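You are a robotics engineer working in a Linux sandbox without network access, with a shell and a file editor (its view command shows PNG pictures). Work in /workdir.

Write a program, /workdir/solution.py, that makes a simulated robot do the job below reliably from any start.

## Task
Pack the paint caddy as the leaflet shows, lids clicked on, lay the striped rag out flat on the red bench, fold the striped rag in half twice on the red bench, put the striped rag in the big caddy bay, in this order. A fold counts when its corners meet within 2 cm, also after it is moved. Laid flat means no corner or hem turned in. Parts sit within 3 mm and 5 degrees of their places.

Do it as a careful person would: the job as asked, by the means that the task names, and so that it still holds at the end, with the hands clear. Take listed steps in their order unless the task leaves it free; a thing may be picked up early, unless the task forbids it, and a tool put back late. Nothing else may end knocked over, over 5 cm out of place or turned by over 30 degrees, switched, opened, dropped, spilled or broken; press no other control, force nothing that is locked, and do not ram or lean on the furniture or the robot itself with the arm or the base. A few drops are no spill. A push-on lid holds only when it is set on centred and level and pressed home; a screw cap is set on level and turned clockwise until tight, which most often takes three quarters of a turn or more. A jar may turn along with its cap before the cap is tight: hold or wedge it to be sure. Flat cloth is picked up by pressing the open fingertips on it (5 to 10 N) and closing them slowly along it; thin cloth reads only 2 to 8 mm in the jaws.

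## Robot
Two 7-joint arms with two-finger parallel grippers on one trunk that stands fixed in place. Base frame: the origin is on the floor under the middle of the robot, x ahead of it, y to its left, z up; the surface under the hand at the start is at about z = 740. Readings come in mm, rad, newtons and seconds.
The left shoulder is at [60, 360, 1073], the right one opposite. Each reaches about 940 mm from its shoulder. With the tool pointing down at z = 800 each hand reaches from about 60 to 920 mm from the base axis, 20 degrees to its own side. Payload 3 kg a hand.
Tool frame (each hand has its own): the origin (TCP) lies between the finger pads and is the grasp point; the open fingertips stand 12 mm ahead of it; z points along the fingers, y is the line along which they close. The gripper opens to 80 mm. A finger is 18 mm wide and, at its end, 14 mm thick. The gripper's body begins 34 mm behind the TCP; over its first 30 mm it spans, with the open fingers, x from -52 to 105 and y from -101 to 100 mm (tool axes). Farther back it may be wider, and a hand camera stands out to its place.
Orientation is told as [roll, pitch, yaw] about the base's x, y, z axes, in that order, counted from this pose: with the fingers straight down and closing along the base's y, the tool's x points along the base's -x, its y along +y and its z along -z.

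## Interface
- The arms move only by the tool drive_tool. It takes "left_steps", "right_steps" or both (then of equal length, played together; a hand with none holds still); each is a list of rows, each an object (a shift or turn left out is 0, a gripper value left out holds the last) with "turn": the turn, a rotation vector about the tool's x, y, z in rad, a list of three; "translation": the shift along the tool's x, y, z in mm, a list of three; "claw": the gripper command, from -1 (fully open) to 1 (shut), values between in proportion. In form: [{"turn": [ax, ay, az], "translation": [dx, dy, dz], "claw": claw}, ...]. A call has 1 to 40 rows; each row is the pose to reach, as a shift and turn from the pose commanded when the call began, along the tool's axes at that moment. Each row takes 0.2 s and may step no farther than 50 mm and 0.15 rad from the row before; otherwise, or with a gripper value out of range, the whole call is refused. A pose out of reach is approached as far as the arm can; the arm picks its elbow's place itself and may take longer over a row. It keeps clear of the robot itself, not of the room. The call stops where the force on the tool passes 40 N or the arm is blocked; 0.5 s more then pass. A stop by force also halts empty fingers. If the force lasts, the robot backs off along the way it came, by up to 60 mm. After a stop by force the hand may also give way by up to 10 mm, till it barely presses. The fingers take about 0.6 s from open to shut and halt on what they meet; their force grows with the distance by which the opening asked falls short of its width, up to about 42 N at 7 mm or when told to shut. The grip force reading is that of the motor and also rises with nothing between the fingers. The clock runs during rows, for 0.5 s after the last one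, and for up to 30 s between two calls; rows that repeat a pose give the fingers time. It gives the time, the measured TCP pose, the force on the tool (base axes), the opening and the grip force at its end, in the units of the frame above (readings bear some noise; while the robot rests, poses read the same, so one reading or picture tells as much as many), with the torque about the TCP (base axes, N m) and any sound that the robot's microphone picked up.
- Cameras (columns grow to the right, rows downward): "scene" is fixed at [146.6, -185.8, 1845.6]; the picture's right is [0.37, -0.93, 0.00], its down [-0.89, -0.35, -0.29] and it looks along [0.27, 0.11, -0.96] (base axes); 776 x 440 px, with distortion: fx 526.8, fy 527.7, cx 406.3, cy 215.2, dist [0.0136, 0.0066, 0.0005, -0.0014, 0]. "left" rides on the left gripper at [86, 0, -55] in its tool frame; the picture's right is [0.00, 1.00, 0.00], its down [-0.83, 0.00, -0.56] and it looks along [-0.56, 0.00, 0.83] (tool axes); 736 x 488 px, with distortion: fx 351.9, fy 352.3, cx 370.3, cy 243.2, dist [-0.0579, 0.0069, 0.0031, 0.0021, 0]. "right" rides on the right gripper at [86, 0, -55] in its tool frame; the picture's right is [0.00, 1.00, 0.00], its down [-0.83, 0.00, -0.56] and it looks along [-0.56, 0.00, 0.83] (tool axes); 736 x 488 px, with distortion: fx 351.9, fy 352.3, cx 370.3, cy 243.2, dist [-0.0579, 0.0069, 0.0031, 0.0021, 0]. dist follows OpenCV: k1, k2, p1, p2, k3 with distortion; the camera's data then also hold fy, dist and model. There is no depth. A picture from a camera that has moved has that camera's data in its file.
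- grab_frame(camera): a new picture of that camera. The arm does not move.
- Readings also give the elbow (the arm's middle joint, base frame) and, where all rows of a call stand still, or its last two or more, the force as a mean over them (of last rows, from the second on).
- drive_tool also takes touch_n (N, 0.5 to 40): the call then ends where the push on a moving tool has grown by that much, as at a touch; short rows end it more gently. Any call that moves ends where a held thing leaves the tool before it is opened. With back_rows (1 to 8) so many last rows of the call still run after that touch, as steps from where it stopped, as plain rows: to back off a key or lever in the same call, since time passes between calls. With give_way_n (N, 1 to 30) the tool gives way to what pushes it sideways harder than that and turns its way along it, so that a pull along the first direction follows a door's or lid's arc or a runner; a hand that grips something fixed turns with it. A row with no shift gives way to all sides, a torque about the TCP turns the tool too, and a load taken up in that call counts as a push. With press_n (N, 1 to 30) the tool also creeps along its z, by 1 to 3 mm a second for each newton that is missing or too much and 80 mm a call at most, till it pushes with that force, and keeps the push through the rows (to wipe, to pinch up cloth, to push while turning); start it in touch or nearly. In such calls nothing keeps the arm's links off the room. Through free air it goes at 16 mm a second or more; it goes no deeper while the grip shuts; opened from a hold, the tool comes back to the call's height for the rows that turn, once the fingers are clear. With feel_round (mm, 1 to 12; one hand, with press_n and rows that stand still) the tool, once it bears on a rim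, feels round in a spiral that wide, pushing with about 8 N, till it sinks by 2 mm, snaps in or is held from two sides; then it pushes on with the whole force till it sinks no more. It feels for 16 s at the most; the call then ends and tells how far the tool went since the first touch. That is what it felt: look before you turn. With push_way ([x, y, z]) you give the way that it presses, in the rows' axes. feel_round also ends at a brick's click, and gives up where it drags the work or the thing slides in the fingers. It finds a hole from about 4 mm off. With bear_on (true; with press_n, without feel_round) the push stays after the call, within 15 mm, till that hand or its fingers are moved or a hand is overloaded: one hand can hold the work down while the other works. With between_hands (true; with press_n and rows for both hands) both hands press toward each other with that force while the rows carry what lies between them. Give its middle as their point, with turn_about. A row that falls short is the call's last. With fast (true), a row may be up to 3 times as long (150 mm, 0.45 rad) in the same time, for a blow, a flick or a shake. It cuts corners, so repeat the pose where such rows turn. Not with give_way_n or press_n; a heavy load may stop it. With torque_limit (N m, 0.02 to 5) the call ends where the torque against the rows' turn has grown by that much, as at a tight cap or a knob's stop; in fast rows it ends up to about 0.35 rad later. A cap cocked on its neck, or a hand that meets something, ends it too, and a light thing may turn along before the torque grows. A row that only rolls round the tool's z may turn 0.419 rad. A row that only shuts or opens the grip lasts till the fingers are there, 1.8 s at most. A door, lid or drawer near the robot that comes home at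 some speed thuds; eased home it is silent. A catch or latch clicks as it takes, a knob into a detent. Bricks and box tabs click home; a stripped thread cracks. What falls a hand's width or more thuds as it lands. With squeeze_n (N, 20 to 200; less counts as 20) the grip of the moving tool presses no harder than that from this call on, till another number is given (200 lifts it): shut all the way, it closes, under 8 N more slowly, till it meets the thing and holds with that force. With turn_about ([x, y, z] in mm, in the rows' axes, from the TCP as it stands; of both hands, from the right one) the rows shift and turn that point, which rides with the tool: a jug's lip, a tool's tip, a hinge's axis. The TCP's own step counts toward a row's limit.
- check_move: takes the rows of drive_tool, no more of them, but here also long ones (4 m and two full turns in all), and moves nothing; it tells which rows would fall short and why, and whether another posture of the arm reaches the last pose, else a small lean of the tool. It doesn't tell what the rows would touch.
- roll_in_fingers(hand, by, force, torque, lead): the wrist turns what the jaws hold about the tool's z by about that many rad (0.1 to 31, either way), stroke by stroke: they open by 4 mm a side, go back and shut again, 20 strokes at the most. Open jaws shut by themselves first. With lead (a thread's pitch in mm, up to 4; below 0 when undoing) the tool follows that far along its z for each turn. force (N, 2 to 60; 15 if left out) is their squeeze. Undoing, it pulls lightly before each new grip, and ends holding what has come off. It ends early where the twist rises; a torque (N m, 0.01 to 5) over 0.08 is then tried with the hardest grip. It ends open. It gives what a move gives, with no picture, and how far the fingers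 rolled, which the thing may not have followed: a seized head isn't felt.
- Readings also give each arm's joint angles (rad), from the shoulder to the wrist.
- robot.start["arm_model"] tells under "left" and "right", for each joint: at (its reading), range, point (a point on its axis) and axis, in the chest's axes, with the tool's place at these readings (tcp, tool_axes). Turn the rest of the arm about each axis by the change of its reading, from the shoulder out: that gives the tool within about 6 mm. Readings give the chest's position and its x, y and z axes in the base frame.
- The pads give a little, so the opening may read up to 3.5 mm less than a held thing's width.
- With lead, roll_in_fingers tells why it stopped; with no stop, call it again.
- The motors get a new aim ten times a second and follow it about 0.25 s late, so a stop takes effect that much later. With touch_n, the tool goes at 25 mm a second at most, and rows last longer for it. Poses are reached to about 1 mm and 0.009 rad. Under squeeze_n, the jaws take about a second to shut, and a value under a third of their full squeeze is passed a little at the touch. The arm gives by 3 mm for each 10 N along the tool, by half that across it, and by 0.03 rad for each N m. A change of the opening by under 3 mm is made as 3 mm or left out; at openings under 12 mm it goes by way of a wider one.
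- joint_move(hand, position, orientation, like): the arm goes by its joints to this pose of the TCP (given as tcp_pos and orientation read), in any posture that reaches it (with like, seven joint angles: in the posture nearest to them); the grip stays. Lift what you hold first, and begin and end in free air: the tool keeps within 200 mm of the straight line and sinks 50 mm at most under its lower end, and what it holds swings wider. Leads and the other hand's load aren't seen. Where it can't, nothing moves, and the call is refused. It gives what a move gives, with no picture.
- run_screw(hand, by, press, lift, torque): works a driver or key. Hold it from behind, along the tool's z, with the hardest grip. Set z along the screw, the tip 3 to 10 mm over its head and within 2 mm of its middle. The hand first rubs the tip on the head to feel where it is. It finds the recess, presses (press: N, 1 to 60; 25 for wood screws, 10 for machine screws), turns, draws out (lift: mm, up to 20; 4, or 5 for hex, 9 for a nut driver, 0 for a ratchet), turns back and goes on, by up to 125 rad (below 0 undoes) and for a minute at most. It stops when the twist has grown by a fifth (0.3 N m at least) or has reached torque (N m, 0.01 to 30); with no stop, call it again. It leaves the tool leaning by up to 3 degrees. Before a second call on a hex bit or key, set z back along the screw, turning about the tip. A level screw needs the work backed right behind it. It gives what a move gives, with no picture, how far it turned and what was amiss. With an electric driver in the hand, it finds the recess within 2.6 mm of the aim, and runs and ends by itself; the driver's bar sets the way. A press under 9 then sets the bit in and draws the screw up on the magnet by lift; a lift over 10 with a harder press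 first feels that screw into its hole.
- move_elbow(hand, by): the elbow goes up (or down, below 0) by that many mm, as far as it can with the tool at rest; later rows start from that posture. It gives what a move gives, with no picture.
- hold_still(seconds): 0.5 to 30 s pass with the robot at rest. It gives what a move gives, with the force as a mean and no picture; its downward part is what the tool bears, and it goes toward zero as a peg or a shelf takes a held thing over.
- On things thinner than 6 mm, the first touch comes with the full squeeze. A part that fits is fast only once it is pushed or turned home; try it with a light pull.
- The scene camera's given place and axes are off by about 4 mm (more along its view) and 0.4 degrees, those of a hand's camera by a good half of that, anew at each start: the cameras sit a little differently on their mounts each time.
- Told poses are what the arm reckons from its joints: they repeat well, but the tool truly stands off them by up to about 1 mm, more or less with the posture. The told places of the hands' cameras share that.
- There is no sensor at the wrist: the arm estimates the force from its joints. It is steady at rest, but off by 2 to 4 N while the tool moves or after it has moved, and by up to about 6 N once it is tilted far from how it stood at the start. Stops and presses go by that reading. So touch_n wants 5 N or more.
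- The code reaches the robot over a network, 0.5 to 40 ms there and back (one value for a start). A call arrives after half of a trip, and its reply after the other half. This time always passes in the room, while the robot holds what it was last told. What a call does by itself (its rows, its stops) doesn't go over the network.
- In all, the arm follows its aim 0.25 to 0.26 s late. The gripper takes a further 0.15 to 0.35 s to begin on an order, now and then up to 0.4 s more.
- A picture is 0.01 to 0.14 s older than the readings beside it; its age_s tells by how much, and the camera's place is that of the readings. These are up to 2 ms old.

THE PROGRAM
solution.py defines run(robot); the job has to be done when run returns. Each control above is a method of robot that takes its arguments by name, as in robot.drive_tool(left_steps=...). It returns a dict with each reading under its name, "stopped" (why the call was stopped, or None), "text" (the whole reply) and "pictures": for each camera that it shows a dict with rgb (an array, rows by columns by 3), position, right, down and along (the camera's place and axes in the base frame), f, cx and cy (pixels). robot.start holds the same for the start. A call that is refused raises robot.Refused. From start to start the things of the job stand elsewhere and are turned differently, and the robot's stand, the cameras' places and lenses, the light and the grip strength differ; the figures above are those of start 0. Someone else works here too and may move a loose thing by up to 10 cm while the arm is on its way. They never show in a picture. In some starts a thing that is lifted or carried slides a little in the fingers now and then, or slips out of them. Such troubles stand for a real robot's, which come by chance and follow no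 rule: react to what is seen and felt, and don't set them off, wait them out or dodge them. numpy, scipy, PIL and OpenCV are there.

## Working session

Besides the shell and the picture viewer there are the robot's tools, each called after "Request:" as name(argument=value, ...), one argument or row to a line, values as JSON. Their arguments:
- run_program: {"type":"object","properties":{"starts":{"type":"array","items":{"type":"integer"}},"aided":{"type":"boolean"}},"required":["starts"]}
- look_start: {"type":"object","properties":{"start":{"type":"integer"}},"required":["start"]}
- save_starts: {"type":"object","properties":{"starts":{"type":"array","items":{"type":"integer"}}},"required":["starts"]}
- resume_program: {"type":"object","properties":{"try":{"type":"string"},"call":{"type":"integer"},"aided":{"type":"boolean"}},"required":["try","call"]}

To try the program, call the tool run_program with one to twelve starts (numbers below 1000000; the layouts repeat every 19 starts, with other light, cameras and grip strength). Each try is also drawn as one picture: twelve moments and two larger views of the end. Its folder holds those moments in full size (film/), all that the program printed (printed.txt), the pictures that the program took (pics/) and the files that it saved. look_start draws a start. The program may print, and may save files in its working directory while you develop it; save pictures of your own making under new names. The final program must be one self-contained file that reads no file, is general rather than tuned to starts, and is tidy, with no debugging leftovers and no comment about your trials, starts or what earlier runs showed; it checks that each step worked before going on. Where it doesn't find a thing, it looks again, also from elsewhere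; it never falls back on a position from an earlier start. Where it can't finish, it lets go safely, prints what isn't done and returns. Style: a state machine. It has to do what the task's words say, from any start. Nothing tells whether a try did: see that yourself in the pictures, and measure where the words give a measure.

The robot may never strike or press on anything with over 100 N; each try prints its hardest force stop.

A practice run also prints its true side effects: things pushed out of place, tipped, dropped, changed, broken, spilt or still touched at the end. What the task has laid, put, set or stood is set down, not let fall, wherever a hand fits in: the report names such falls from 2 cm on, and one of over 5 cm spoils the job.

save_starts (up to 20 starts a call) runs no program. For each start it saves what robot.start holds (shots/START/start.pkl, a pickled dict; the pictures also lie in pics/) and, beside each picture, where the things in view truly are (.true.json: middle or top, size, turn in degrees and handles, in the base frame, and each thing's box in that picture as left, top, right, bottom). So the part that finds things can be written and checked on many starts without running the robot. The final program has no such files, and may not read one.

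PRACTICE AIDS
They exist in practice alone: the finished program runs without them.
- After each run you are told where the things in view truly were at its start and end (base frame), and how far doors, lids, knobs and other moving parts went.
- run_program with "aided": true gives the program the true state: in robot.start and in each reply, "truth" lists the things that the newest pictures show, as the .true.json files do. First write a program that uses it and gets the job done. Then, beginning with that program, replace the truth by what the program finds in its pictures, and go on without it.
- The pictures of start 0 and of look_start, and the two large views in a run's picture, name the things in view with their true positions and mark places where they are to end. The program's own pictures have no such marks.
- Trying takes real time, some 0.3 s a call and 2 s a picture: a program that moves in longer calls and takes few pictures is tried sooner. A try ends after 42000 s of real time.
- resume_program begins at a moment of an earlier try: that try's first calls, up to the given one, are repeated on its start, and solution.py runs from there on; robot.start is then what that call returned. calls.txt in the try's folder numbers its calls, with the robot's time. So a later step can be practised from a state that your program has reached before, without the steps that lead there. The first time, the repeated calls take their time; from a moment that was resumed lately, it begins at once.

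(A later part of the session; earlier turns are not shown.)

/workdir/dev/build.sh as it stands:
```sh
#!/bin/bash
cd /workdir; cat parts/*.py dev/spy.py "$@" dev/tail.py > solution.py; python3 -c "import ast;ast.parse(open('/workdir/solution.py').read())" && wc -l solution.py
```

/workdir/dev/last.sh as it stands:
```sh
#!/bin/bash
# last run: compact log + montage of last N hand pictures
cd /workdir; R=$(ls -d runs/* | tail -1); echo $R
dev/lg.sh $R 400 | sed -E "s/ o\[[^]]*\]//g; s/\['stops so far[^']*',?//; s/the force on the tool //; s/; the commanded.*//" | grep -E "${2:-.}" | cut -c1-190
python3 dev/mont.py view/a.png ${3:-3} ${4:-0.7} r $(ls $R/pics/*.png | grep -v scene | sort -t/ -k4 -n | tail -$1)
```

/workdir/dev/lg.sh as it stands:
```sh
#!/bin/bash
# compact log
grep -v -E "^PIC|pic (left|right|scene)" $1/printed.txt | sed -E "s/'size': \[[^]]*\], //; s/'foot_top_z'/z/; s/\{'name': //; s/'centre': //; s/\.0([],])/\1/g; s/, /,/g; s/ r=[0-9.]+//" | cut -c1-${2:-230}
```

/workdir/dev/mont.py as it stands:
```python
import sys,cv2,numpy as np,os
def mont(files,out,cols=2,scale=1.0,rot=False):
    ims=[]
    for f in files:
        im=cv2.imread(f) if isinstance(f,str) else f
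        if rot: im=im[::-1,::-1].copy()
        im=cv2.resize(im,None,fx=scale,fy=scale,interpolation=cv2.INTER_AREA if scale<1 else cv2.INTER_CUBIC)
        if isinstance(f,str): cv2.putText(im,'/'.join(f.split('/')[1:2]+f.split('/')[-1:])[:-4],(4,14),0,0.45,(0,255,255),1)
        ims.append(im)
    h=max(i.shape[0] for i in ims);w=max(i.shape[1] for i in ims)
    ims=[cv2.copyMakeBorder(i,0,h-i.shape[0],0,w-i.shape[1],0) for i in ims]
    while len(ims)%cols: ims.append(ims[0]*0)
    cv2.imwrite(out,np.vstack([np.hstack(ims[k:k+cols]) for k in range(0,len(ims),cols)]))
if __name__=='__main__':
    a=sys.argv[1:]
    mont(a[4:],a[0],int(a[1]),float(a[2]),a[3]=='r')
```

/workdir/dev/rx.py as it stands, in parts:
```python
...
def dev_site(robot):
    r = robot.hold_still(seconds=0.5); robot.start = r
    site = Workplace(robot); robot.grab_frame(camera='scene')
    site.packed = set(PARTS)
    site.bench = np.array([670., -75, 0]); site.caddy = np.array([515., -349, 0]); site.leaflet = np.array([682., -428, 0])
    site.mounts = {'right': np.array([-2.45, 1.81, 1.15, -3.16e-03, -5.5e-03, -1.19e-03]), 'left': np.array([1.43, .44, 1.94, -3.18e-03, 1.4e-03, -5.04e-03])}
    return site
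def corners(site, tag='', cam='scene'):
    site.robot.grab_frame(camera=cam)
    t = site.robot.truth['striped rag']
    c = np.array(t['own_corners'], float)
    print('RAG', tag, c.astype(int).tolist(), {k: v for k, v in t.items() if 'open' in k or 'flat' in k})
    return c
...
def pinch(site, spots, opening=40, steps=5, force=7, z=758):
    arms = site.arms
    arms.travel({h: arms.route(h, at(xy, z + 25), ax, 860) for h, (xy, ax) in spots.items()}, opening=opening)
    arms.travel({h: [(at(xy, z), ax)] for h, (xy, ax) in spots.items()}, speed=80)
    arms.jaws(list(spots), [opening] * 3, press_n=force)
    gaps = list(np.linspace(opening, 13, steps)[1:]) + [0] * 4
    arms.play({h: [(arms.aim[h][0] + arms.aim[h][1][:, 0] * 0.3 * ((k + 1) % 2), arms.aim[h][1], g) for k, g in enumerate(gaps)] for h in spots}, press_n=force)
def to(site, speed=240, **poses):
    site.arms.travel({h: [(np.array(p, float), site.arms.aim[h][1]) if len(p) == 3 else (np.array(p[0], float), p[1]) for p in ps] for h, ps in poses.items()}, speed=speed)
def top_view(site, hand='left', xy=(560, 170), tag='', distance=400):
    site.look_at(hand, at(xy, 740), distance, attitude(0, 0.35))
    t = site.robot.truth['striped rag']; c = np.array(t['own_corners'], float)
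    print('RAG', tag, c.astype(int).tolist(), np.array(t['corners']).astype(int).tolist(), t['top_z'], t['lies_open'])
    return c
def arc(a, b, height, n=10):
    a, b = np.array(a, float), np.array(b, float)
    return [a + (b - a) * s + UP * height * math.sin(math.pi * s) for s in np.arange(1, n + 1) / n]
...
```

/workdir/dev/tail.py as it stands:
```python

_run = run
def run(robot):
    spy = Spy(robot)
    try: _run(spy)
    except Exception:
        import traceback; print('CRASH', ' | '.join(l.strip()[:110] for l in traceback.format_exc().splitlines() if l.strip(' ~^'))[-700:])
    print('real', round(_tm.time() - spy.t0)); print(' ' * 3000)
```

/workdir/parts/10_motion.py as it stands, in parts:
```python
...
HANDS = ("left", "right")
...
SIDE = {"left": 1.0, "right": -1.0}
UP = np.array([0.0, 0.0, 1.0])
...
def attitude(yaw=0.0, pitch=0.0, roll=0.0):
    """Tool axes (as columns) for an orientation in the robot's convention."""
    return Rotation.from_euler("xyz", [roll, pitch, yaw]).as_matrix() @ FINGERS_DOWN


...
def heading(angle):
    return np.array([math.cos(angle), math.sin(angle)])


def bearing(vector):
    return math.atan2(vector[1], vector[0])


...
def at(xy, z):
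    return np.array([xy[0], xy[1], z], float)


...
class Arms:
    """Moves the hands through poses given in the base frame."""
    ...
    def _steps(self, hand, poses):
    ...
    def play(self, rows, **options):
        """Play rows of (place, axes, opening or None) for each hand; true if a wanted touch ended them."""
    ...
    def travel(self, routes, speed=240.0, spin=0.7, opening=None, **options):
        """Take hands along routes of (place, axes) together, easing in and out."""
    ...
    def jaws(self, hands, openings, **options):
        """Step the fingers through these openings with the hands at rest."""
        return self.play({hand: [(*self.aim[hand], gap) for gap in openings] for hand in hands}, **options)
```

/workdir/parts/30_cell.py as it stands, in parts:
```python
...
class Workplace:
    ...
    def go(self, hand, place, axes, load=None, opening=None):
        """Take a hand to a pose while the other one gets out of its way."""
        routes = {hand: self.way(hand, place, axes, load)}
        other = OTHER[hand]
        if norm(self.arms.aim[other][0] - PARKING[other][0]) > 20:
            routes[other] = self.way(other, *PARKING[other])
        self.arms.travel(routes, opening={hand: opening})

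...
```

View /workdir/view/a.png

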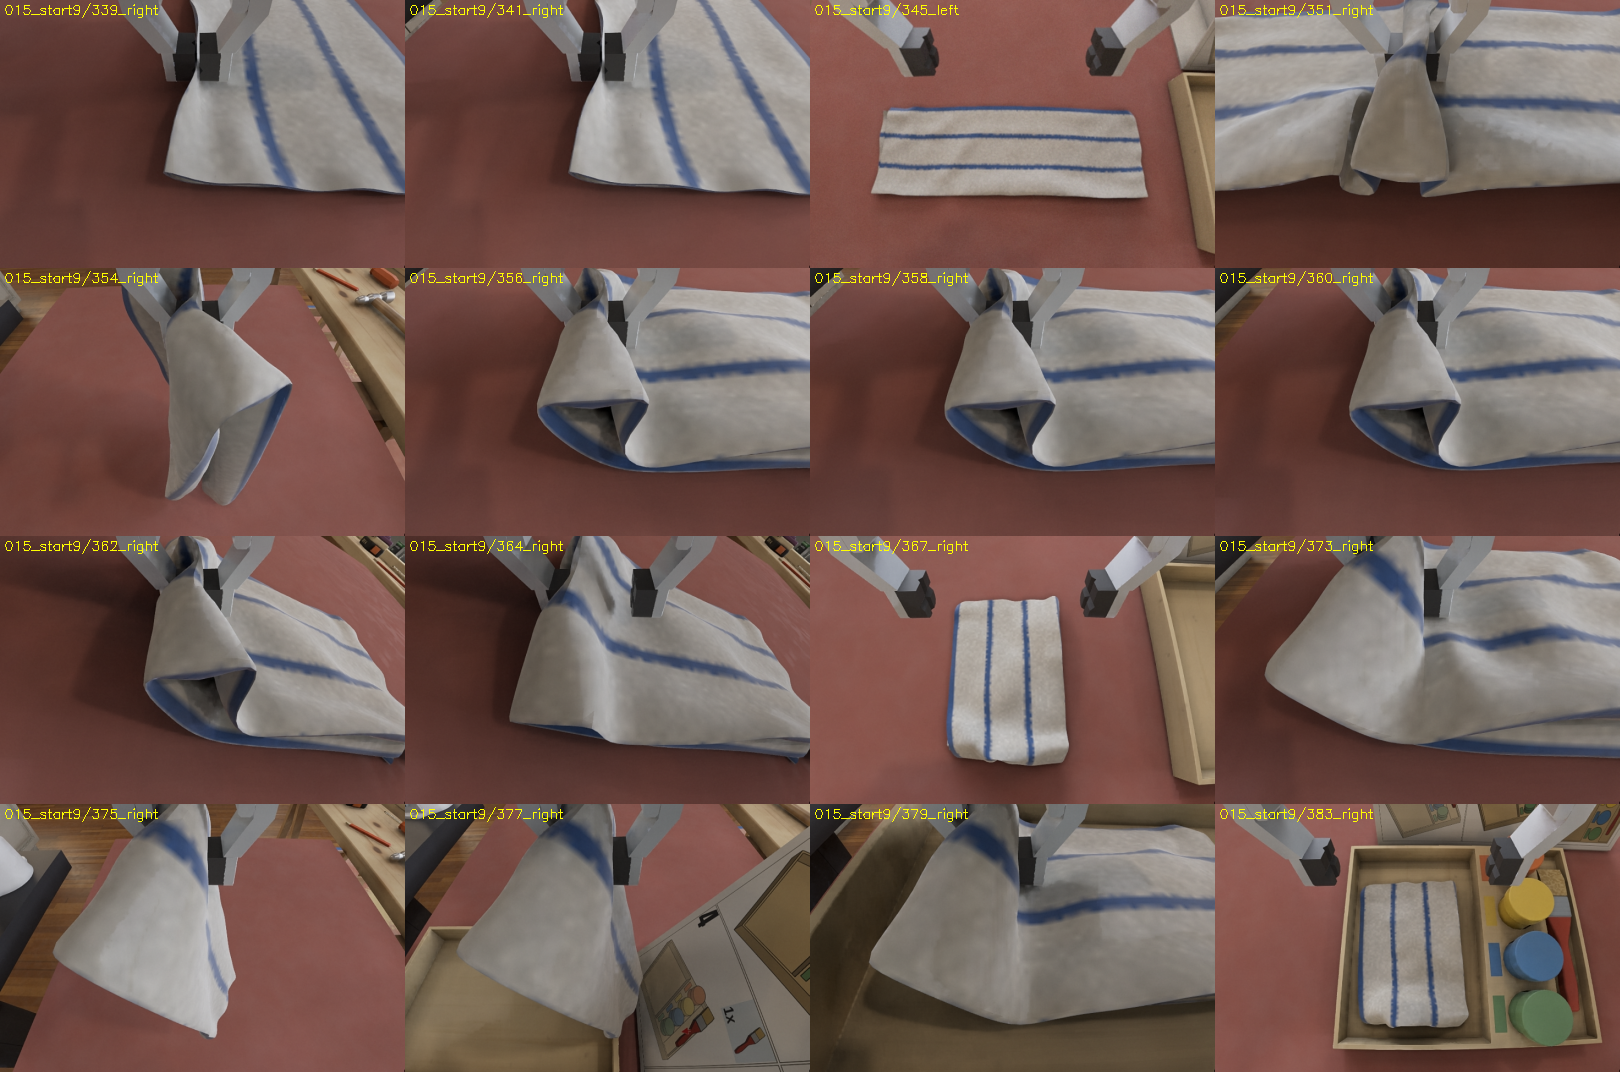

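```bash
cd /workdir
cat > dev/e4.py <<'E'
def run(robot):
    site = dev_site(robot); arms = site.arms
    c = corners(site, 'flat', 'left')
    mids = {'left': (c[3] + c[2])[:2] / 2, 'right': (c[0] + c[1])[:2] / 2}
    pinch(site, {h: (mids[h] + (-3, -45 * SIDE[h]), attitude(-SIDE[h] * math.pi / 2)) for h in HANDS})
    p = {h: arms.aim[h][0] for h in HANDS}
    to(site, speed=150, **{h: [p[h] + (0, 0, 150), p[h] + (-130, 0, 150)] for h in HANDS})
    to(site, speed=120, **{h: [p[h] + (-60, 0, 115), p[h] + (30, 0, 30), p[h] + (55, 0, 10)] for h in HANDS})
    corners(site, 'laid', 'right')
    arms.jaws(HANDS, [40])
    to(site, **{h: [arms.aim[h][0] + UP * 100] for h in HANDS})
    c = top_view(site, 'left', (640, 110), 'folded', 330)
    yaw = bearing(c[2] + c[3] - c[0] - c[1]) - math.pi / 2
    u, v = heading(yaw), heading(yaw + math.pi / 2)
    end = c[2][:2] + 66 * u
    pinch(site, {'left': (end - 20 * v, attitude(yaw))}, opening=46)
    c = corners(site, 'pinched', 'left')
    start = arms.aim['left'][0]
    goal = at((c[0] + c[1])[:2] / 2 + 62 * u + 32 * v, 778)
    path = [(q, attitude(yaw, 0, 0.5 * min(1, k / 8))) for k, q in enumerate(arc(start, goal, 150))]
    to(site, speed=120, left=path[:5])
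    corners(site, 'mid', 'left')
    to(site, speed=120, left=path[5:])
    corners(site, 'over', 'left')
    arms.jaws(['left'], [36])
    corners(site, 'open', 'left')
    p = arms.aim['left'][0]
    to(site, speed=60, left=[p + (0, -30, 12), p + (0, -45, 60)])
    c = top_view(site, 'left', (630, 10), 'twice', 260)
    box = np.array(robot.truth['striped rag']['corners'])
    q = box[:, :2].mean(0)
    site.go('right', at(q, 800), attitude(yaw))
    pinch(site, {'right': (q, attitude(yaw))}, opening=80, steps=9, force=9, z=766)
    corners(site, 'pinched', 'right')
    p = arms.aim['right'][0]
    to(site, speed=120, right=[p + (0, 0, 150)], left=[((560, 380, 930), attitude(-1.4, -0.7))])
    corners(site, 'hung', 'right'); corners(site, 'hung', 'left')
    A = attitude(math.pi / 2)
    to(site, speed=150, right=[((515, -274, 905), A)])
    to(site, speed=60, right=[(515, -274, 772)])
    corners(site, 'down', 'right')
    arms.jaws(['right'], [0] * 3, press_n=4)
    arms.play({'right': [(arms.aim['right'][0] + arms.aim['right'][1][:, 0] * 0.3 * ((k + 1) % 2), A, g) for k, g in enumerate(np.linspace(16, 78, 8))]}, press_n=4)
    corners(site, 'spread', 'right')
    to(site, speed=80, right=[arms.aim['right'][0] + (0, 0, 60)])
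    c = top_view(site, 'right', (520, -280), 'bay', 300)
E
dev/build.sh dev/rx.py dev/e4.py
```

```text
1667 solution.py
```

Request:
resume_program(
  try="008_start9",
  call=285,
  aided=true,
)

```text
start 9: the program ran to its end; ended at 447 s after 46 calls; force stops 0; side effects: none; picture: runs/016_start9/film.png
truly, at the start (base frame, mm): green sample pot middle [479.0, 191.0, 771.0], turned -9.0 degrees; blue sample pot middle [604.0, 316.0, 771.0], turned -62.0 degrees; yellow sample pot middle [380.0, 408.0, 771.0], turned -61.0 degrees; orange sample pot middle [456.0, 80.0, 771.0], turned 76.0 degrees; sash brush middle [486.0, -114.0, 748.0], turned -90.0 degrees; green pot lid middle [582.0, 219.0, 747.0], turned -164.0 degrees; blue pot lid middle [461.0, -21.0, 747.0], turned -41.0 degrees; yellow pot lid middle [524.0, 443.0, 747.0], turned -158.0 degrees; orange pot lid middle [459.0, 313.0, 747.0], turned 36.0 degrees; striped rag middle [631.0, 46.0, 756.0], its own corners [[511.0, 56.0, 741.0], [593.0, 109.0, 742.0], [786.0, 87.0, 741.0], [678.0, -31.0, 777.0]], 23% lying open; red bench top [670.0, -75.0, 740.0], turned -90.0 degrees; big caddy bay top [515.0, -281.0, 746.0], turned -90.0 degrees; leaflet middle [778.0, -428.0, 873.0], turned -91.0 degrees; paint caddy middle [515.0, -350.0, 758.0], turned -90.0 degrees
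truly, at the end (base frame, mm): green sample pot middle [412.0, -424.0, 777.0], turned -10.0 degrees; blue sample pot middle [480.0, -424.0, 777.0], turned -61.0 degrees; yellow sample pot middle [550.0, -426.0, 777.0], turned -60.0 degrees; orange sample pot middle [618.0, -426.0, 777.0], turned 76.0 degrees; sash brush middle [515.0, -489.0, 768.0], turned -90.0 degrees; green pot lid middle [412.0, -424.0, 806.0], turned 173.0 degrees; blue pot lid middle [480.0, -424.0, 806.0], turned -41.0 degrees; yellow pot lid middle [550.0, -426.0, 806.0], turned -159.0 degrees; orange pot lid middle [618.0, -426.0, 806.0], turned 36.0 degrees; striped rag middle [517.0, -274.0, 760.0], its own corners [[539.0, -330.0, 747.0], [563.0, -315.0, 749.0], [563.0, -331.0, 747.0], [609.0, -336.0, 747.0]], 18% lying open; red bench top [670.0, -75.0, 740.0], turned -90.0 degrees; big caddy bay top [516.0, -282.0, 746.0], turned -90.0 degrees; paint caddy middle [515.0, -351.0, 758.0], turned -90.0 degrees; leaflet middle [778.0, -428.0, 873.0], turned -91.0 degrees
```

```bash
cd /workdir; dev/last.sh 13 'RAG|CRASH|real|press' 4 0.55
```

```text
runs/016_start9
RAG flat [[757,-99,741],[472,-90,754],[477,335,741],[760,319,742]] {'lies_open': 0.97}
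  #6 t=371.8 L3 [615.7,282.4,753.8] F[-2,2.3,5.7] w40.1 R3 [612.3,-49.6,753.9] F[-3.6,-0.6,8.1] w39.8 {'press_n': 7} 
  #7 t=379.8 L8 [616.7,282.1,753.7] F[0,2.5,6.3] w5.1 R8 [612.8,-49.3,753.9] F[-1.8,1.1,7] w3.1 {'press_n': 7} 
RAG laid [[540,-101,744],[539,-92,756],[542,334,746],[544,329,744]] {'lies_open': 0.49}
RAG folded [[540,-101,744],[539,-92,756],[542,334,746],[544,329,744]] [[542,334,746],[540,-101,744],[678,-102,752],[685,326,752]] 759.0 0.5
  #17 t=396.2 L3 [607.4,313.4,754] F[-1.8,0.9,6.8] w45.9 {'press_n': 7} 
  #18 t=400.9 L8 [607.3,313.4,754.3] F[-2,0.7,7.8] w3.4 {'press_n': 7} 
RAG pinched [[539,-85,744],[538,-76,756],[562,346,754],[561,341,745]] {'lies_open': 0.47}
RAG mid [[539,-85,744],[538,-75,756],[547,157,905],[564,168,899]] {'lies_open': 0.29}
RAG over [[539,-85,744],[538,-75,756],[538,-33,771],[574,-9,782]] {'lies_open': 0.26}
RAG open [[539,-85,744],[537,-75,756],[538,-60,773],[540,-58,781]] {'lies_open': 0.26}
RAG twice [[539,-85,744],[535,-78,750],[539,-84,757],[530,-72,751]] [[539,-85,744],[677,-89,752],[683,125,741],[537,128,746]] 765.0 0.27
  #32 t=419.6 R3 [609.5,20,756.3] F[-0.3,0.3,2.2] w79.9 {'press_n': 9} 
  #33 t=428.3 R12 [610.3,22,756.1] F[-0.8,1.1,8] w7.1 {'press_n': 9} 
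RAG pinched [[543,-64,744],[541,-56,751],[545,-60,757],[540,-50,751]] {'lies_open': 0.19}
RAG hung [[549,-1,794],[546,-8,812],[548,-15,811],[536,-16,835]] {'lies_open': 0.07}
RAG hung [[549,0,794],[546,-8,812],[548,-15,811],[536,-16,835]] {'lies_open': 0.07}
RAG down [[539,-330,747],[552,-318,749],[551,-334,747],[591,-329,747]] {'lies_open': 0.13}
  #41 t=439.7 R3 [515.7,-273.7,771.9] F[-0.9,-0.2,4.1] w6.5 {'press_n': 4} 
  #42 t=441.8 R8 [515.4,-273.9,765.1] F[-1.1,-1.6,3.7] w77.5 {'press_n': 4} 
RAG spread [[539,-330,747],[564,-316,749],[562,-331,747],[607,-338,747]] {'lies_open': 0.17}
RAG bay [[539,-330,747],[563,-315,749],[563,-331,747],[609,-336,747]] [[436,-210,760],[460,-353,754],[609,-336,747],[583,-201,747]] 796.0 0.18
real 898
```

View /workdir/view/a.png

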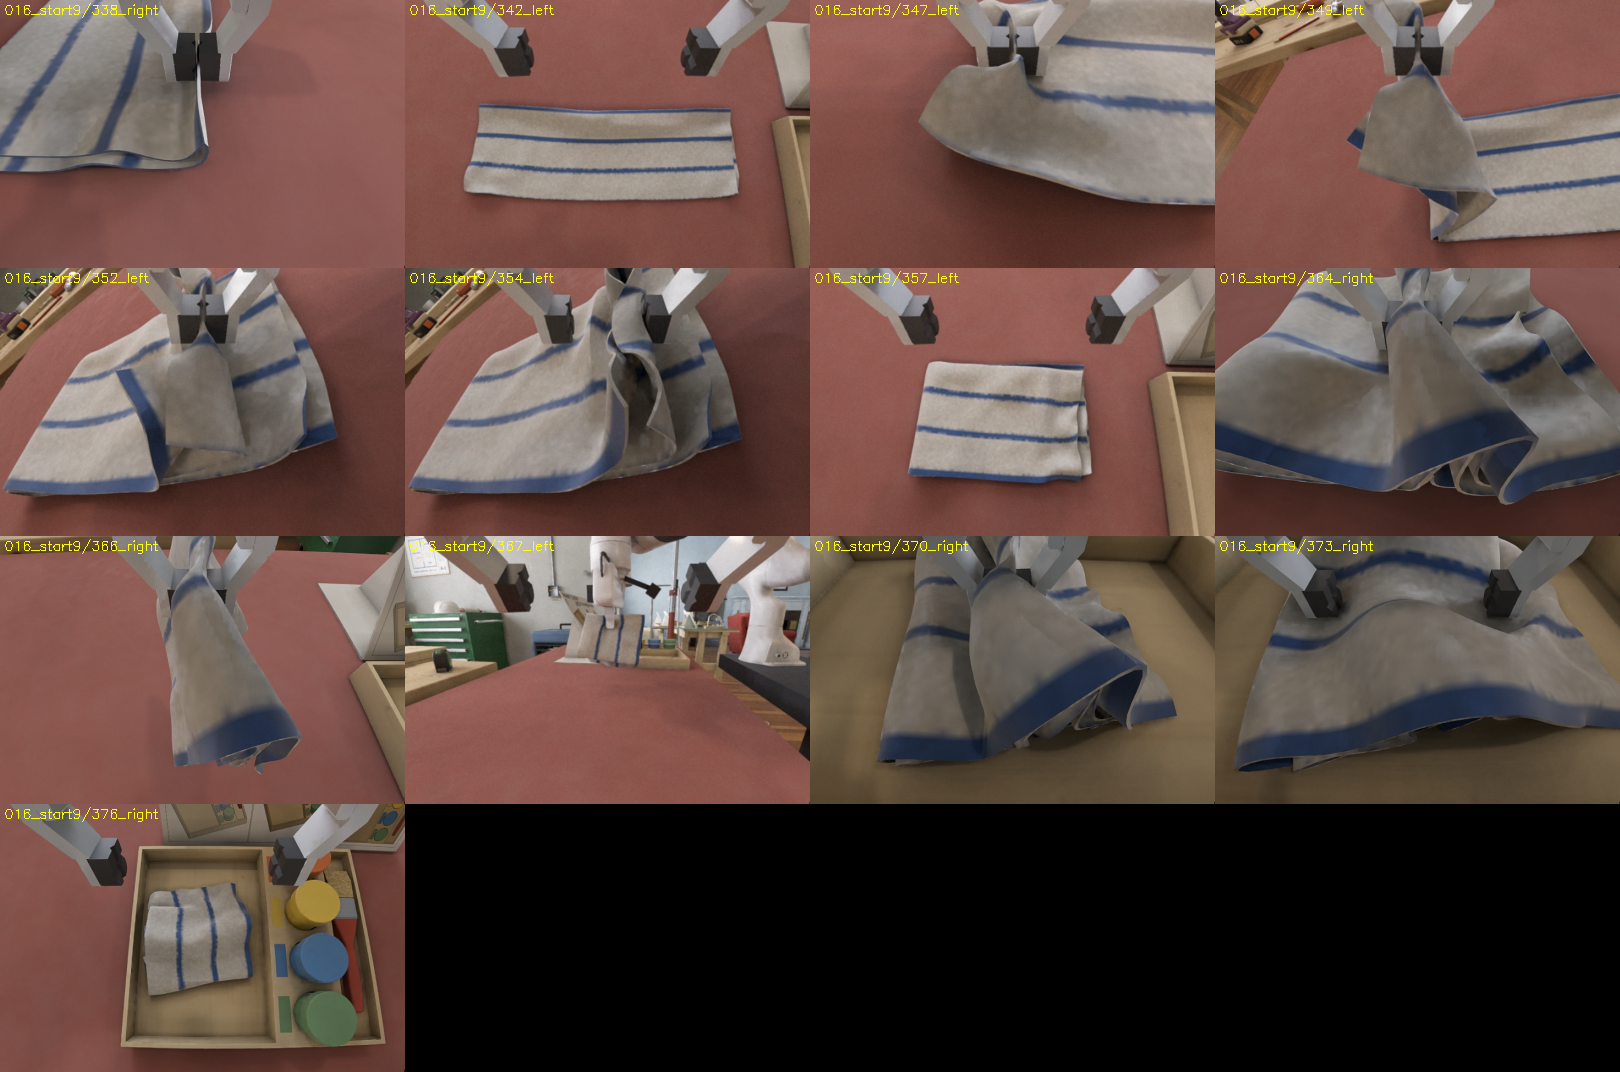

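```bash
cd /workdir
cp dev/e4.py dev/e4_016.py; grep -n "" runs/016_start9/printed.txt | grep -B3 "RAG twice" | cut -c1-100; sed -n '310,318p' runs/016_start9/calls.txt
cat > dev/e4.py <<'E'
def run(robot):
    site = dev_site(robot); arms = site.arms
    c = corners(site, 'twice', 'left')
    box = np.array(robot.truth['striped rag']['corners'])
    q = box[:, :2].mean(0)
    B = attitude(math.pi / 2)
    site.go('right', at(q, 800), B)
    pinch(site, {'right': (q, B)}, opening=80, steps=9, force=9, z=762)
    corners(site, 'pinched', 'right')
    p = arms.aim['right'][0]
    to(site, speed=120, right=[p + (0, 0, 120)], left=[((560, 380, 930), attitude(-1.4, -0.7))])
    corners(site, 'hung', 'right'); corners(site, 'hung', 'left')
    A = attitude(0)
    to(site, speed=150, right=[((515, -272, 875), A)])
    corners(site, 'hung', 'left')
    to(site, speed=60, right=[(515, -272, 768)])
    corners(site, 'down', 'right')
    arms.jaws(['right'], [0] * 3, press_n=5)
    arms.play({'right': [(arms.aim['right'][0] + arms.aim['right'][1][:, 0] * 0.3 * ((k + 1) % 2), A, g) for k, g in enumerate(np.linspace(16, 78, 8))]}, press_n=5)
    corners(site, 'spread', 'right')
    to(site, speed=80, right=[arms.aim['right'][0] + (0, 0, 60)])
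    c = top_view(site, 'right', (520, -280), 'bay', 300)
E
dev/build.sh dev/rx.py dev/e4.py
```

```text
33:  #26 t=410.2 r=19.5 L9 [598.4, -94.0, 832.6] o[0.503, 0.003, -0.007] F[2.2, 2.9, -3.3] w36.0  
34:  #27 t=411.9 r=4.9 L6 [627.6, 9.9, 911.9] o[-0.004, 0.347, 0.003] F[1.2, 2.0, -1.6] w79.9  
35:  #28 pic left
36:RAG twice [[539, -85, 744], [535, -78, 750], [539, -84, 757], [530, -72, 751]] [[539, -85, 744], 
310 407.9 s grab_frame
311 410.2 s drive_tool
312 411.9 s drive_tool
313 411.9 s grab_frame
314 415.9 s drive_tool
315 417.4 s drive_tool
316 418.5 s drive_tool
317 419.6 s drive_tool
318 428.3 s drive_tool
1643 solution.py
```

Request:
resume_program(
  try="016_start9",
  call=313,
  aided=true,
)

```text
start 9: the program ran to its end; ended at 449 s after 22 calls; force stops 0; side effects: none; picture: runs/017_start9/film.png
truly, at the start (base frame, mm): green sample pot middle [479.0, 191.0, 771.0], turned -9.0 degrees; blue sample pot middle [604.0, 316.0, 771.0], turned -62.0 degrees; yellow sample pot middle [380.0, 408.0, 771.0], turned -61.0 degrees; orange sample pot middle [456.0, 80.0, 771.0], turned 76.0 degrees; sash brush middle [486.0, -114.0, 748.0], turned -90.0 degrees; green pot lid middle [582.0, 219.0, 747.0], turned -164.0 degrees; blue pot lid middle [461.0, -21.0, 747.0], turned -41.0 degrees; yellow pot lid middle [524.0, 443.0, 747.0], turned -158.0 degrees; orange pot lid middle [459.0, 313.0, 747.0], turned 36.0 degrees; striped rag middle [631.0, 46.0, 756.0], its own corners [[511.0, 56.0, 741.0], [593.0, 109.0, 742.0], [786.0, 87.0, 741.0], [678.0, -31.0, 777.0]], 23% lying open; red bench top [670.0, -75.0, 740.0], turned -90.0 degrees; big caddy bay top [515.0, -281.0, 746.0], turned -90.0 degrees; leaflet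 middle [778.0, -428.0, 873.0], turned -91.0 degrees; paint caddy middle [515.0, -350.0, 758.0], turned -90.0 degrees
truly, at the end (base frame, mm): green sample pot middle [412.0, -424.0, 777.0], turned -10.0 degrees; blue sample pot middle [480.0, -424.0, 777.0], turned -61.0 degrees; yellow sample pot middle [550.0, -426.0, 777.0], turned -60.0 degrees; orange sample pot middle [618.0, -426.0, 777.0], turned 76.0 degrees; sash brush middle [515.0, -489.0, 768.0], turned -90.0 degrees; green pot lid middle [412.0, -424.0, 806.0], turned 173.0 degrees; blue pot lid middle [480.0, -424.0, 806.0], turned -41.0 degrees; yellow pot lid middle [550.0, -426.0, 806.0], turned -159.0 degrees; orange pot lid middle [618.0, -426.0, 806.0], turned 36.0 degrees; striped rag middle [546.0, -191.0, 757.0], its own corners [[537.0, -81.0, 741.0], [535.0, -86.0, 743.0], [477.0, -190.0, 747.0], [450.0, -190.0, 747.0]], 32% lying open; red bench top [670.0, -75.0, 740.0], turned -90.0 degrees; big caddy bay top [516.0, -282.0, 746.0], turned -90.0 degrees; paint caddy middle [515.0, -351.0, 758.0], turned -90.0 degrees; leaflet middle [778.0, -428.0, 873.0], turned -91.0 degrees
```

```bash
cd /workdir; dev/last.sh 7 'RAG|CRASH|real|press' 4 0.55
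cat > dev/e4.py <<'E'
def run(robot):
    site = dev_site(robot); arms = site.arms
    c = corners(site, 'twice', 'left')
    box = np.array(robot.truth['striped rag']['corners'])
    q = box[np.argsort(box[:, 1])[2:], :2].mean(0) - (0, 20)
    B = attitude(0)
    site.go('right', at(q, 800), B)
    pinch(site, {'right': (q, B)}, opening=56, steps=7, force=8, z=762)
    corners(site, 'pinched', 'right')
    p = arms.aim['right'][0]
    to(site, speed=120, right=[p + (0, -70, 120), p + (0, -140, 240)], left=[((450, 100, 930), attitude(-1.2, -0.7))])
    corners(site, 'hung', 'right')
    A = attitude(math.pi / 2)
    to(site, speed=150, right=[((680, -272, 990), A), ((680, -272, 942), A)])
    corners(site, 'dipped', 'left')
    to(site, speed=100, right=[(610, -272, 925)])
    corners(site, 'brushed', 'left')
    to(site, speed=100, right=[(530, -272, 865)])
    corners(site, 'brushed', 'left')
    to(site, speed=100, right=[(470, -272, 800), (435, -272, 772)])
    corners(site, 'laid', 'right')
    arms.jaws(['right'], [40])
    to(site, speed=60, right=[arms.aim['right'][0] + (-12, 0, 22), arms.aim['right'][0] + (-40, 0, 50)])
    c = top_view(site, 'right', (520, -280), 'bay', 300)
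E
dev/build.sh dev/rx.py dev/e4.py
```

```text
runs/017_start9
RAG twice [[539,-85,744],[535,-78,750],[539,-84,757],[530,-72,751]] {'lies_open': 0.27}
  #7 t=422.1 R3 [608.4,20.4,756.2] F[-3.2,-1.4,10.9] w79.9 {'press_n': 9} 
  #8 t=427.4 R12 [608.6,21.3,756] F[-2,-1.8,8.5] w3.7 {'press_n': 9} 
RAG pinched [[539,-82,743],[538,-74,753],[543,-66,755],[537,-47,745]] {'lies_open': 0.24}
RAG hung [[539,-84,744],[539,-75,756],[569,-66,805],[569,-57,809]] {'lies_open': 0.2}
RAG hung [[539,-84,744],[539,-75,756],[569,-66,805],[569,-57,809]] {'lies_open': 0.2}
RAG hung [[537,-81,741],[535,-86,743],[460,-221,801],[453,-218,817]] {'lies_open': 0.29}
RAG down [[537,-81,741],[535,-86,743],[482,-208,748],[465,-201,751]] {'lies_open': 0.29}
  #17 t=439.2 R3 [515,-272.2,770.2] F[-0.6,-1.5,4.8] w3.7 {'press_n': 5} 
  #18 t=442.7 R8 [514.6,-272.2,762.6] F[-1.6,-0.5,4.6] w77.9 {'press_n': 5} 
RAG spread [[537,-81,741],[535,-86,743],[477,-190,747],[451,-190,747]] {'lies_open': 0.31}
RAG bay [[537,-81,741],[535,-86,743],[477,-190,747],[450,-190,747]] [[419,-314,748],[497,-315,747],[683,-89,744],[541,-53,742]] 802.0 0.32
real 363
1645 solution.py
```

View /workdir/view/a.png

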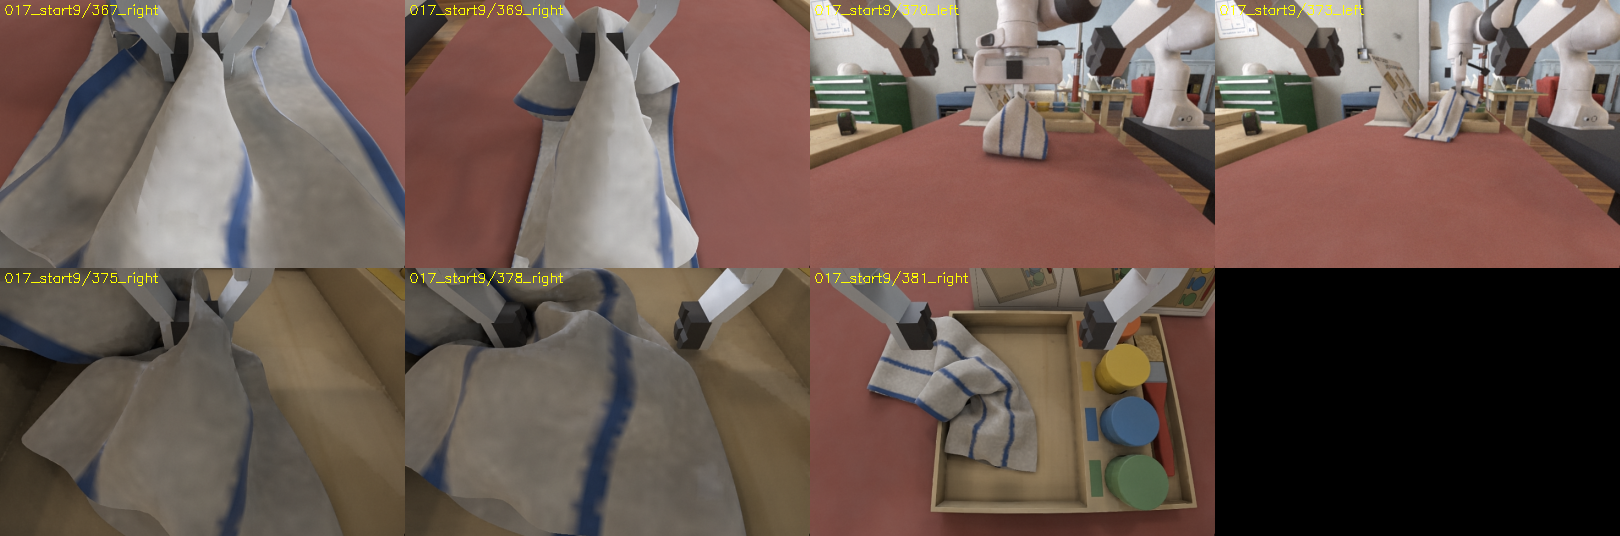

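```bash
cd /workdir; grep -c brushed solution.py
```

```text
2
```

Request:
resume_program(
  try="016_start9",
  call=313,
  aided=true,
)

```text
start 9: the program ran to its end; ended at 446 s after 23 calls; force stops 0; side effects: none; picture: runs/018_start9/film.png
truly, at the start (base frame, mm): green sample pot middle [479.0, 191.0, 771.0], turned -9.0 degrees; blue sample pot middle [604.0, 316.0, 771.0], turned -62.0 degrees; yellow sample pot middle [380.0, 408.0, 771.0], turned -61.0 degrees; orange sample pot middle [456.0, 80.0, 771.0], turned 76.0 degrees; sash brush middle [486.0, -114.0, 748.0], turned -90.0 degrees; green pot lid middle [582.0, 219.0, 747.0], turned -164.0 degrees; blue pot lid middle [461.0, -21.0, 747.0], turned -41.0 degrees; yellow pot lid middle [524.0, 443.0, 747.0], turned -158.0 degrees; orange pot lid middle [459.0, 313.0, 747.0], turned 36.0 degrees; striped rag middle [631.0, 46.0, 756.0], its own corners [[511.0, 56.0, 741.0], [593.0, 109.0, 742.0], [786.0, 87.0, 741.0], [678.0, -31.0, 777.0]], 23% lying open; red bench top [670.0, -75.0, 740.0], turned -90.0 degrees; big caddy bay top [515.0, -281.0, 746.0], turned -90.0 degrees; leaflet middle [778.0, -428.0, 873.0], turned -91.0 degrees; paint caddy middle [515.0, -350.0, 758.0], turned -90.0 degrees
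truly, at the end (base frame, mm): green sample pot middle [412.0, -424.0, 777.0], turned -10.0 degrees; blue sample pot middle [480.0, -424.0, 777.0], turned -61.0 degrees; yellow sample pot middle [550.0, -426.0, 777.0], turned -60.0 degrees; orange sample pot middle [618.0, -426.0, 777.0], turned 76.0 degrees; sash brush middle [515.0, -489.0, 768.0], turned -90.0 degrees; green pot lid middle [412.0, -424.0, 806.0], turned 173.0 degrees; blue pot lid middle [480.0, -424.0, 806.0], turned -41.0 degrees; yellow pot lid middle [550.0, -426.0, 806.0], turned -159.0 degrees; orange pot lid middle [618.0, -426.0, 806.0], turned 36.0 degrees; striped rag middle [508.0, -271.0, 752.0], its own corners [[565.0, -306.0, 747.0], [612.0, -335.0, 753.0], [619.0, -320.0, 763.0], [598.0, -323.0, 771.0]], 25% lying open; red bench top [670.0, -75.0, 740.0], turned -90.0 degrees; big caddy bay top [516.0, -282.0, 746.0], turned -90.0 degrees; paint caddy middle [515.0, -351.0, 758.0], turned -90.0 degrees; leaflet middle [778.0, -428.0, 873.0], turned -91.0 degrees
```

```bash
cd /workdir; dev/last.sh 7 'RAG|CRASH|real|press' 4 0.55
```

```text
runs/018_start9
RAG twice [[539,-85,744],[535,-78,750],[539,-84,757],[530,-72,751]] {'lies_open': 0.27}
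  #7 t=420.8 R3 [609.3,107.7,755.9] F[-2.3,-0.2,5.1] w56.4 {'press_n': 8} 
  #8 t=423.7 R10 [609.7,109.5,756.4] F[-2.1,1.8,8.8] w4.8 {'press_n': 8} 
RAG pinched [[541,-68,744],[538,-61,751],[541,-67,757],[530,-49,751]] {'lies_open': 0.24}
RAG hung [[549,-12,779],[546,-37,797],[554,-42,792],[552,-49,812]] {'lies_open': 0.07}
RAG dipped [[606,-305,747],[670,-338,745],[675,-326,741],[684,-331,759]] {'lies_open': 0.08}
RAG brushed [[593,-293,747],[678,-335,745],[684,-323,741],[682,-331,761]] {'lies_open': 0.12}
RAG brushed [[578,-298,747],[641,-336,752],[649,-322,754],[631,-326,772]] {'lies_open': 0.16}
RAG laid [[565,-306,747],[611,-336,754],[618,-320,763],[598,-323,771]] {'lies_open': 0.24}
RAG bay [[565,-306,747],[612,-335,753],[619,-320,763],[598,-323,771]] [[401,-213,759],[410,-348,753],[612,-335,753],[615,-193,750]] 782.0 0.25
real 295
```

View /workdir/view/a.png

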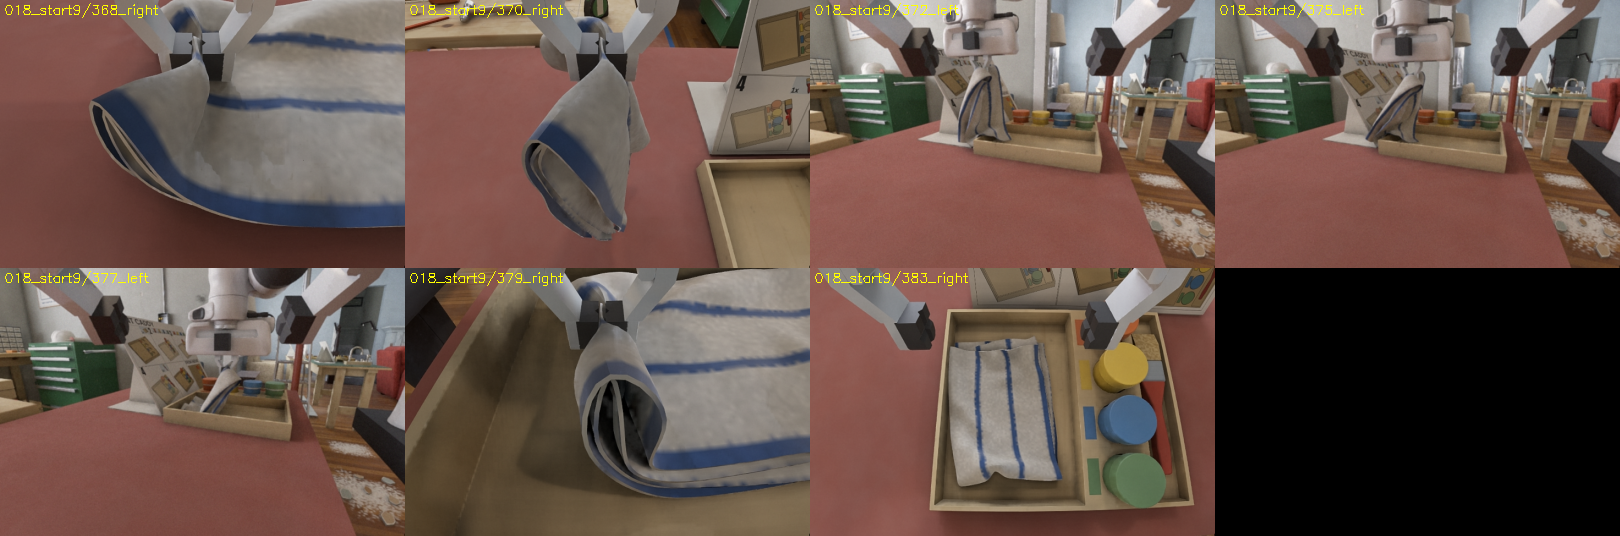

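```bash
cd /workdir
cat > dev/e4.py <<'E'
def run(robot):
    arms = Arms(robot)
    arms.travel({'left': [((520, 300, 950), attitude(-math.pi / 2))], 'right': [((520, -100, 950), attitude(math.pi / 2))]})
    shown = 0
    for mid in ((600, 240), (560, 110), (560, 0), (450, -60), (420, 150)):
        for gap, lean in ((195, 0), (195, 0.25), (150, 0.25), (125, 0.3)):
            out = []
            for ang in (0, 20, 40, 90, 140, 160, 180):
                a = math.radians(ang)
                rows = {}
                for h in HANDS:
                    P = []
                    for s in (0.0, 0.33, 0.67, 1.0):
                        b = math.pi / 2 + s * (a - math.pi / 2)
                        P.append((at(np.array(mid) + SIDE[h] * heading(b) * (gap + 40 * (1 - s)) / 2, 850), attitude(b - math.pi / 2 - SIDE[h] * math.pi / 2, -lean), None))
                    P.append((at(P[-1][0], 755), P[-1][1], None))
                    rows[h + '_steps'] = arms._steps(h, P)
                t = robot._r.check_move(**rows)['text']
                bad = 'short' in t
                out.append(f"{ang}:{'X' if bad else 'ok'}")
                if bad: print('   why', mid, gap, lean, ang, t[:420].replace('\n', ' '))
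            print('ROW', mid, gap, lean, *out)
E
dev/build.sh dev/rx.py dev/e4.py
```

```text
1643 solution.py
```

Request:
run_program(
  starts=[9],
  aided=true,
)

```text
start 9: the program ran to its end; ended at 3 s after 141 calls; force stops 0; side effects: none; picture: runs/019_start9/film.png
truly, at the start (base frame, mm): green sample pot middle [479.0, 191.0, 771.0], turned -9.0 degrees; blue sample pot middle [604.0, 316.0, 771.0], turned -62.0 degrees; yellow sample pot middle [380.0, 408.0, 771.0], turned -61.0 degrees; orange sample pot middle [456.0, 80.0, 771.0], turned 76.0 degrees; sash brush middle [486.0, -114.0, 748.0], turned -90.0 degrees; green pot lid middle [582.0, 219.0, 747.0], turned -164.0 degrees; blue pot lid middle [461.0, -21.0, 747.0], turned -41.0 degrees; yellow pot lid middle [524.0, 443.0, 747.0], turned -158.0 degrees; orange pot lid middle [459.0, 313.0, 747.0], turned 36.0 degrees; striped rag middle [631.0, 46.0, 756.0], its own corners [[511.0, 56.0, 741.0], [593.0, 109.0, 742.0], [786.0, 87.0, 741.0], [678.0, -31.0, 777.0]], 23% lying open; red bench top [670.0, -75.0, 740.0], turned -90.0 degrees; big caddy bay top [515.0, -281.0, 746.0], turned -90.0 degrees; leaflet middle [778.0, -428.0, 873.0], turned -91.0 degrees; paint caddy middle [515.0, -350.0, 758.0], turned -90.0 degrees
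truly, at the end (base frame, mm): green sample pot middle [479.0, 191.0, 771.0], turned -9.0 degrees; blue sample pot middle [604.0, 316.0, 771.0], turned -62.0 degrees; yellow sample pot middle [380.0, 408.0, 771.0], turned -61.0 degrees; orange sample pot middle [456.0, 80.0, 771.0], turned 76.0 degrees; sash brush middle [486.0, -114.0, 748.0], turned -90.0 degrees; green pot lid middle [582.0, 219.0, 747.0], turned -164.0 degrees; blue pot lid middle [461.0, -21.0, 747.0], turned -41.0 degrees; yellow pot lid middle [524.0, 443.0, 747.0], turned -158.0 degrees; orange pot lid middle [459.0, 313.0, 747.0], turned 36.0 degrees; striped rag middle [631.0, 46.0, 756.0], its own corners [[511.0, 56.0, 741.0], [593.0, 109.0, 742.0], [786.0, 87.0, 741.0], [678.0, -31.0, 777.0]], 23% lying open; red bench top [670.0, -75.0, 740.0], turned -90.0 degrees; big caddy bay top [515.0, -281.0, 746.0], turned -90.0 degrees; paint caddy middle [515.0, -350.0, 758.0], turned -90.0 degrees; leaflet middle [778.0, -428.0, 873.0], turned -91.0 degrees
```

```bash
cd /workdir; R=$(ls -d runs/* | tail -1); grep -E "ROW|CRASH" $R/printed.txt | cut -c1-400; grep why $R/printed.txt | head -5 | cut -c1-460
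```

```text
ROW (600, 240) 195 0 0:ok 20:ok 40:ok 90:ok 140:X 160:X 180:X
ROW (600, 240) 195 0.25 0:ok 20:ok 40:ok 90:ok 140:X 160:X 180:X
ROW (600, 240) 150 0.25 0:ok 20:ok 40:ok 90:ok 140:X 160:X 180:X
ROW (600, 240) 125 0.3 0:ok 20:ok 40:ok 90:ok 140:X 160:X 180:X
ROW (560, 110) 195 0 0:X 20:ok 40:ok 90:ok 140:ok 160:ok 180:X
ROW (560, 110) 195 0.25 0:ok 20:ok 40:ok 90:ok 140:ok 160:ok 180:ok
ROW (560, 110) 150 0.25 0:ok 20:ok 40:ok 90:ok 140:ok 160:ok 180:ok
ROW (560, 110) 125 0.3 0:ok 20:ok 40:ok 90:ok 140:ok 160:ok 180:ok
ROW (560, 0) 195 0 0:X 20:ok 40:ok 90:ok 140:ok 160:X 180:X
ROW (560, 0) 195 0.25 0:ok 20:ok 40:ok 90:ok 140:ok 160:ok 180:ok
ROW (560, 0) 150 0.25 0:ok 20:ok 40:ok 90:ok 140:ok 160:ok 180:ok
ROW (560, 0) 125 0.3 0:ok 20:ok 40:ok 90:ok 140:ok 160:ok 180:ok
ROW (450, -60) 195 0 0:ok 20:ok 40:ok 90:ok 140:ok 160:X 180:X
ROW (450, -60) 195 0.25 0:ok 20:ok 40:ok 90:ok 140:ok 160:ok 180:ok
ROW (450, -60) 150 0.25 0:ok 20:ok 40:ok 90:ok 140:ok 160:ok 180:ok
ROW (450, -60) 125 0.3 0:ok 20:ok 40:ok 90:ok 140:ok 160:ok 180:ok
ROW (420, 150) 195 0 0:ok 20:ok 40:ok 90:ok 140:ok 160:ok 180:X
ROW (420, 150) 195 0.25 0:ok 20:ok 40:ok 90:ok 140:ok 160:ok 180:ok
ROW (420, 150) 150 0.25 0:ok 20:ok 40:ok 90:ok 140:ok 160:ok 180:ok
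ROW (420, 150) 125 0.3 0:ok 20:ok 40:ok 90:ok 140:X 160:ok 180:ok
   why (600, 240) 195 0 140 right hand would fall short: row 4, 5 (row 4: the arm is stretched; short by 10.0 mm and 0.087 rad; no clear posture reaches the last pose from here; it does with the tool turned by [0.401, -0.332, 0.0] rad about the base axes)
   why (600, 240) 195 0 160 right hand would fall short: row 3, 4, 5 (row 3: the arm is stretched; short by 5.0 mm and 0.035 rad; no clear posture reaches the last pose from here)
   why (600, 240) 195 0 180 left hand would fall short: row 4, 5 (row 4: the arm would meet the other arm; short by 15.0 mm and 0.14 rad; another posture of the arm reaches the last pose) right hand would fall short: row 3, 4, 5 (row 3: the arm is stretched; short by 29.0 mm and 0.262 rad; no clear posture reaches the last pose from here)
   why (600, 240) 195 0.25 140 right hand would fall short: row 4, 5 (row 4: the arm is stretched; short by 13.0 mm and 0.122 rad; no clear posture reaches the last pose from here; it does with the tool turned by [0.384, -0.332, -0.122] rad about the base axes)
   why (600, 240) 195 0.25 160 right hand would fall short: row 3, 4, 5 (row 3: the arm is stretched; short by 9.0 mm and 0.07 rad; no clear posture reaches the last pose from here)
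```

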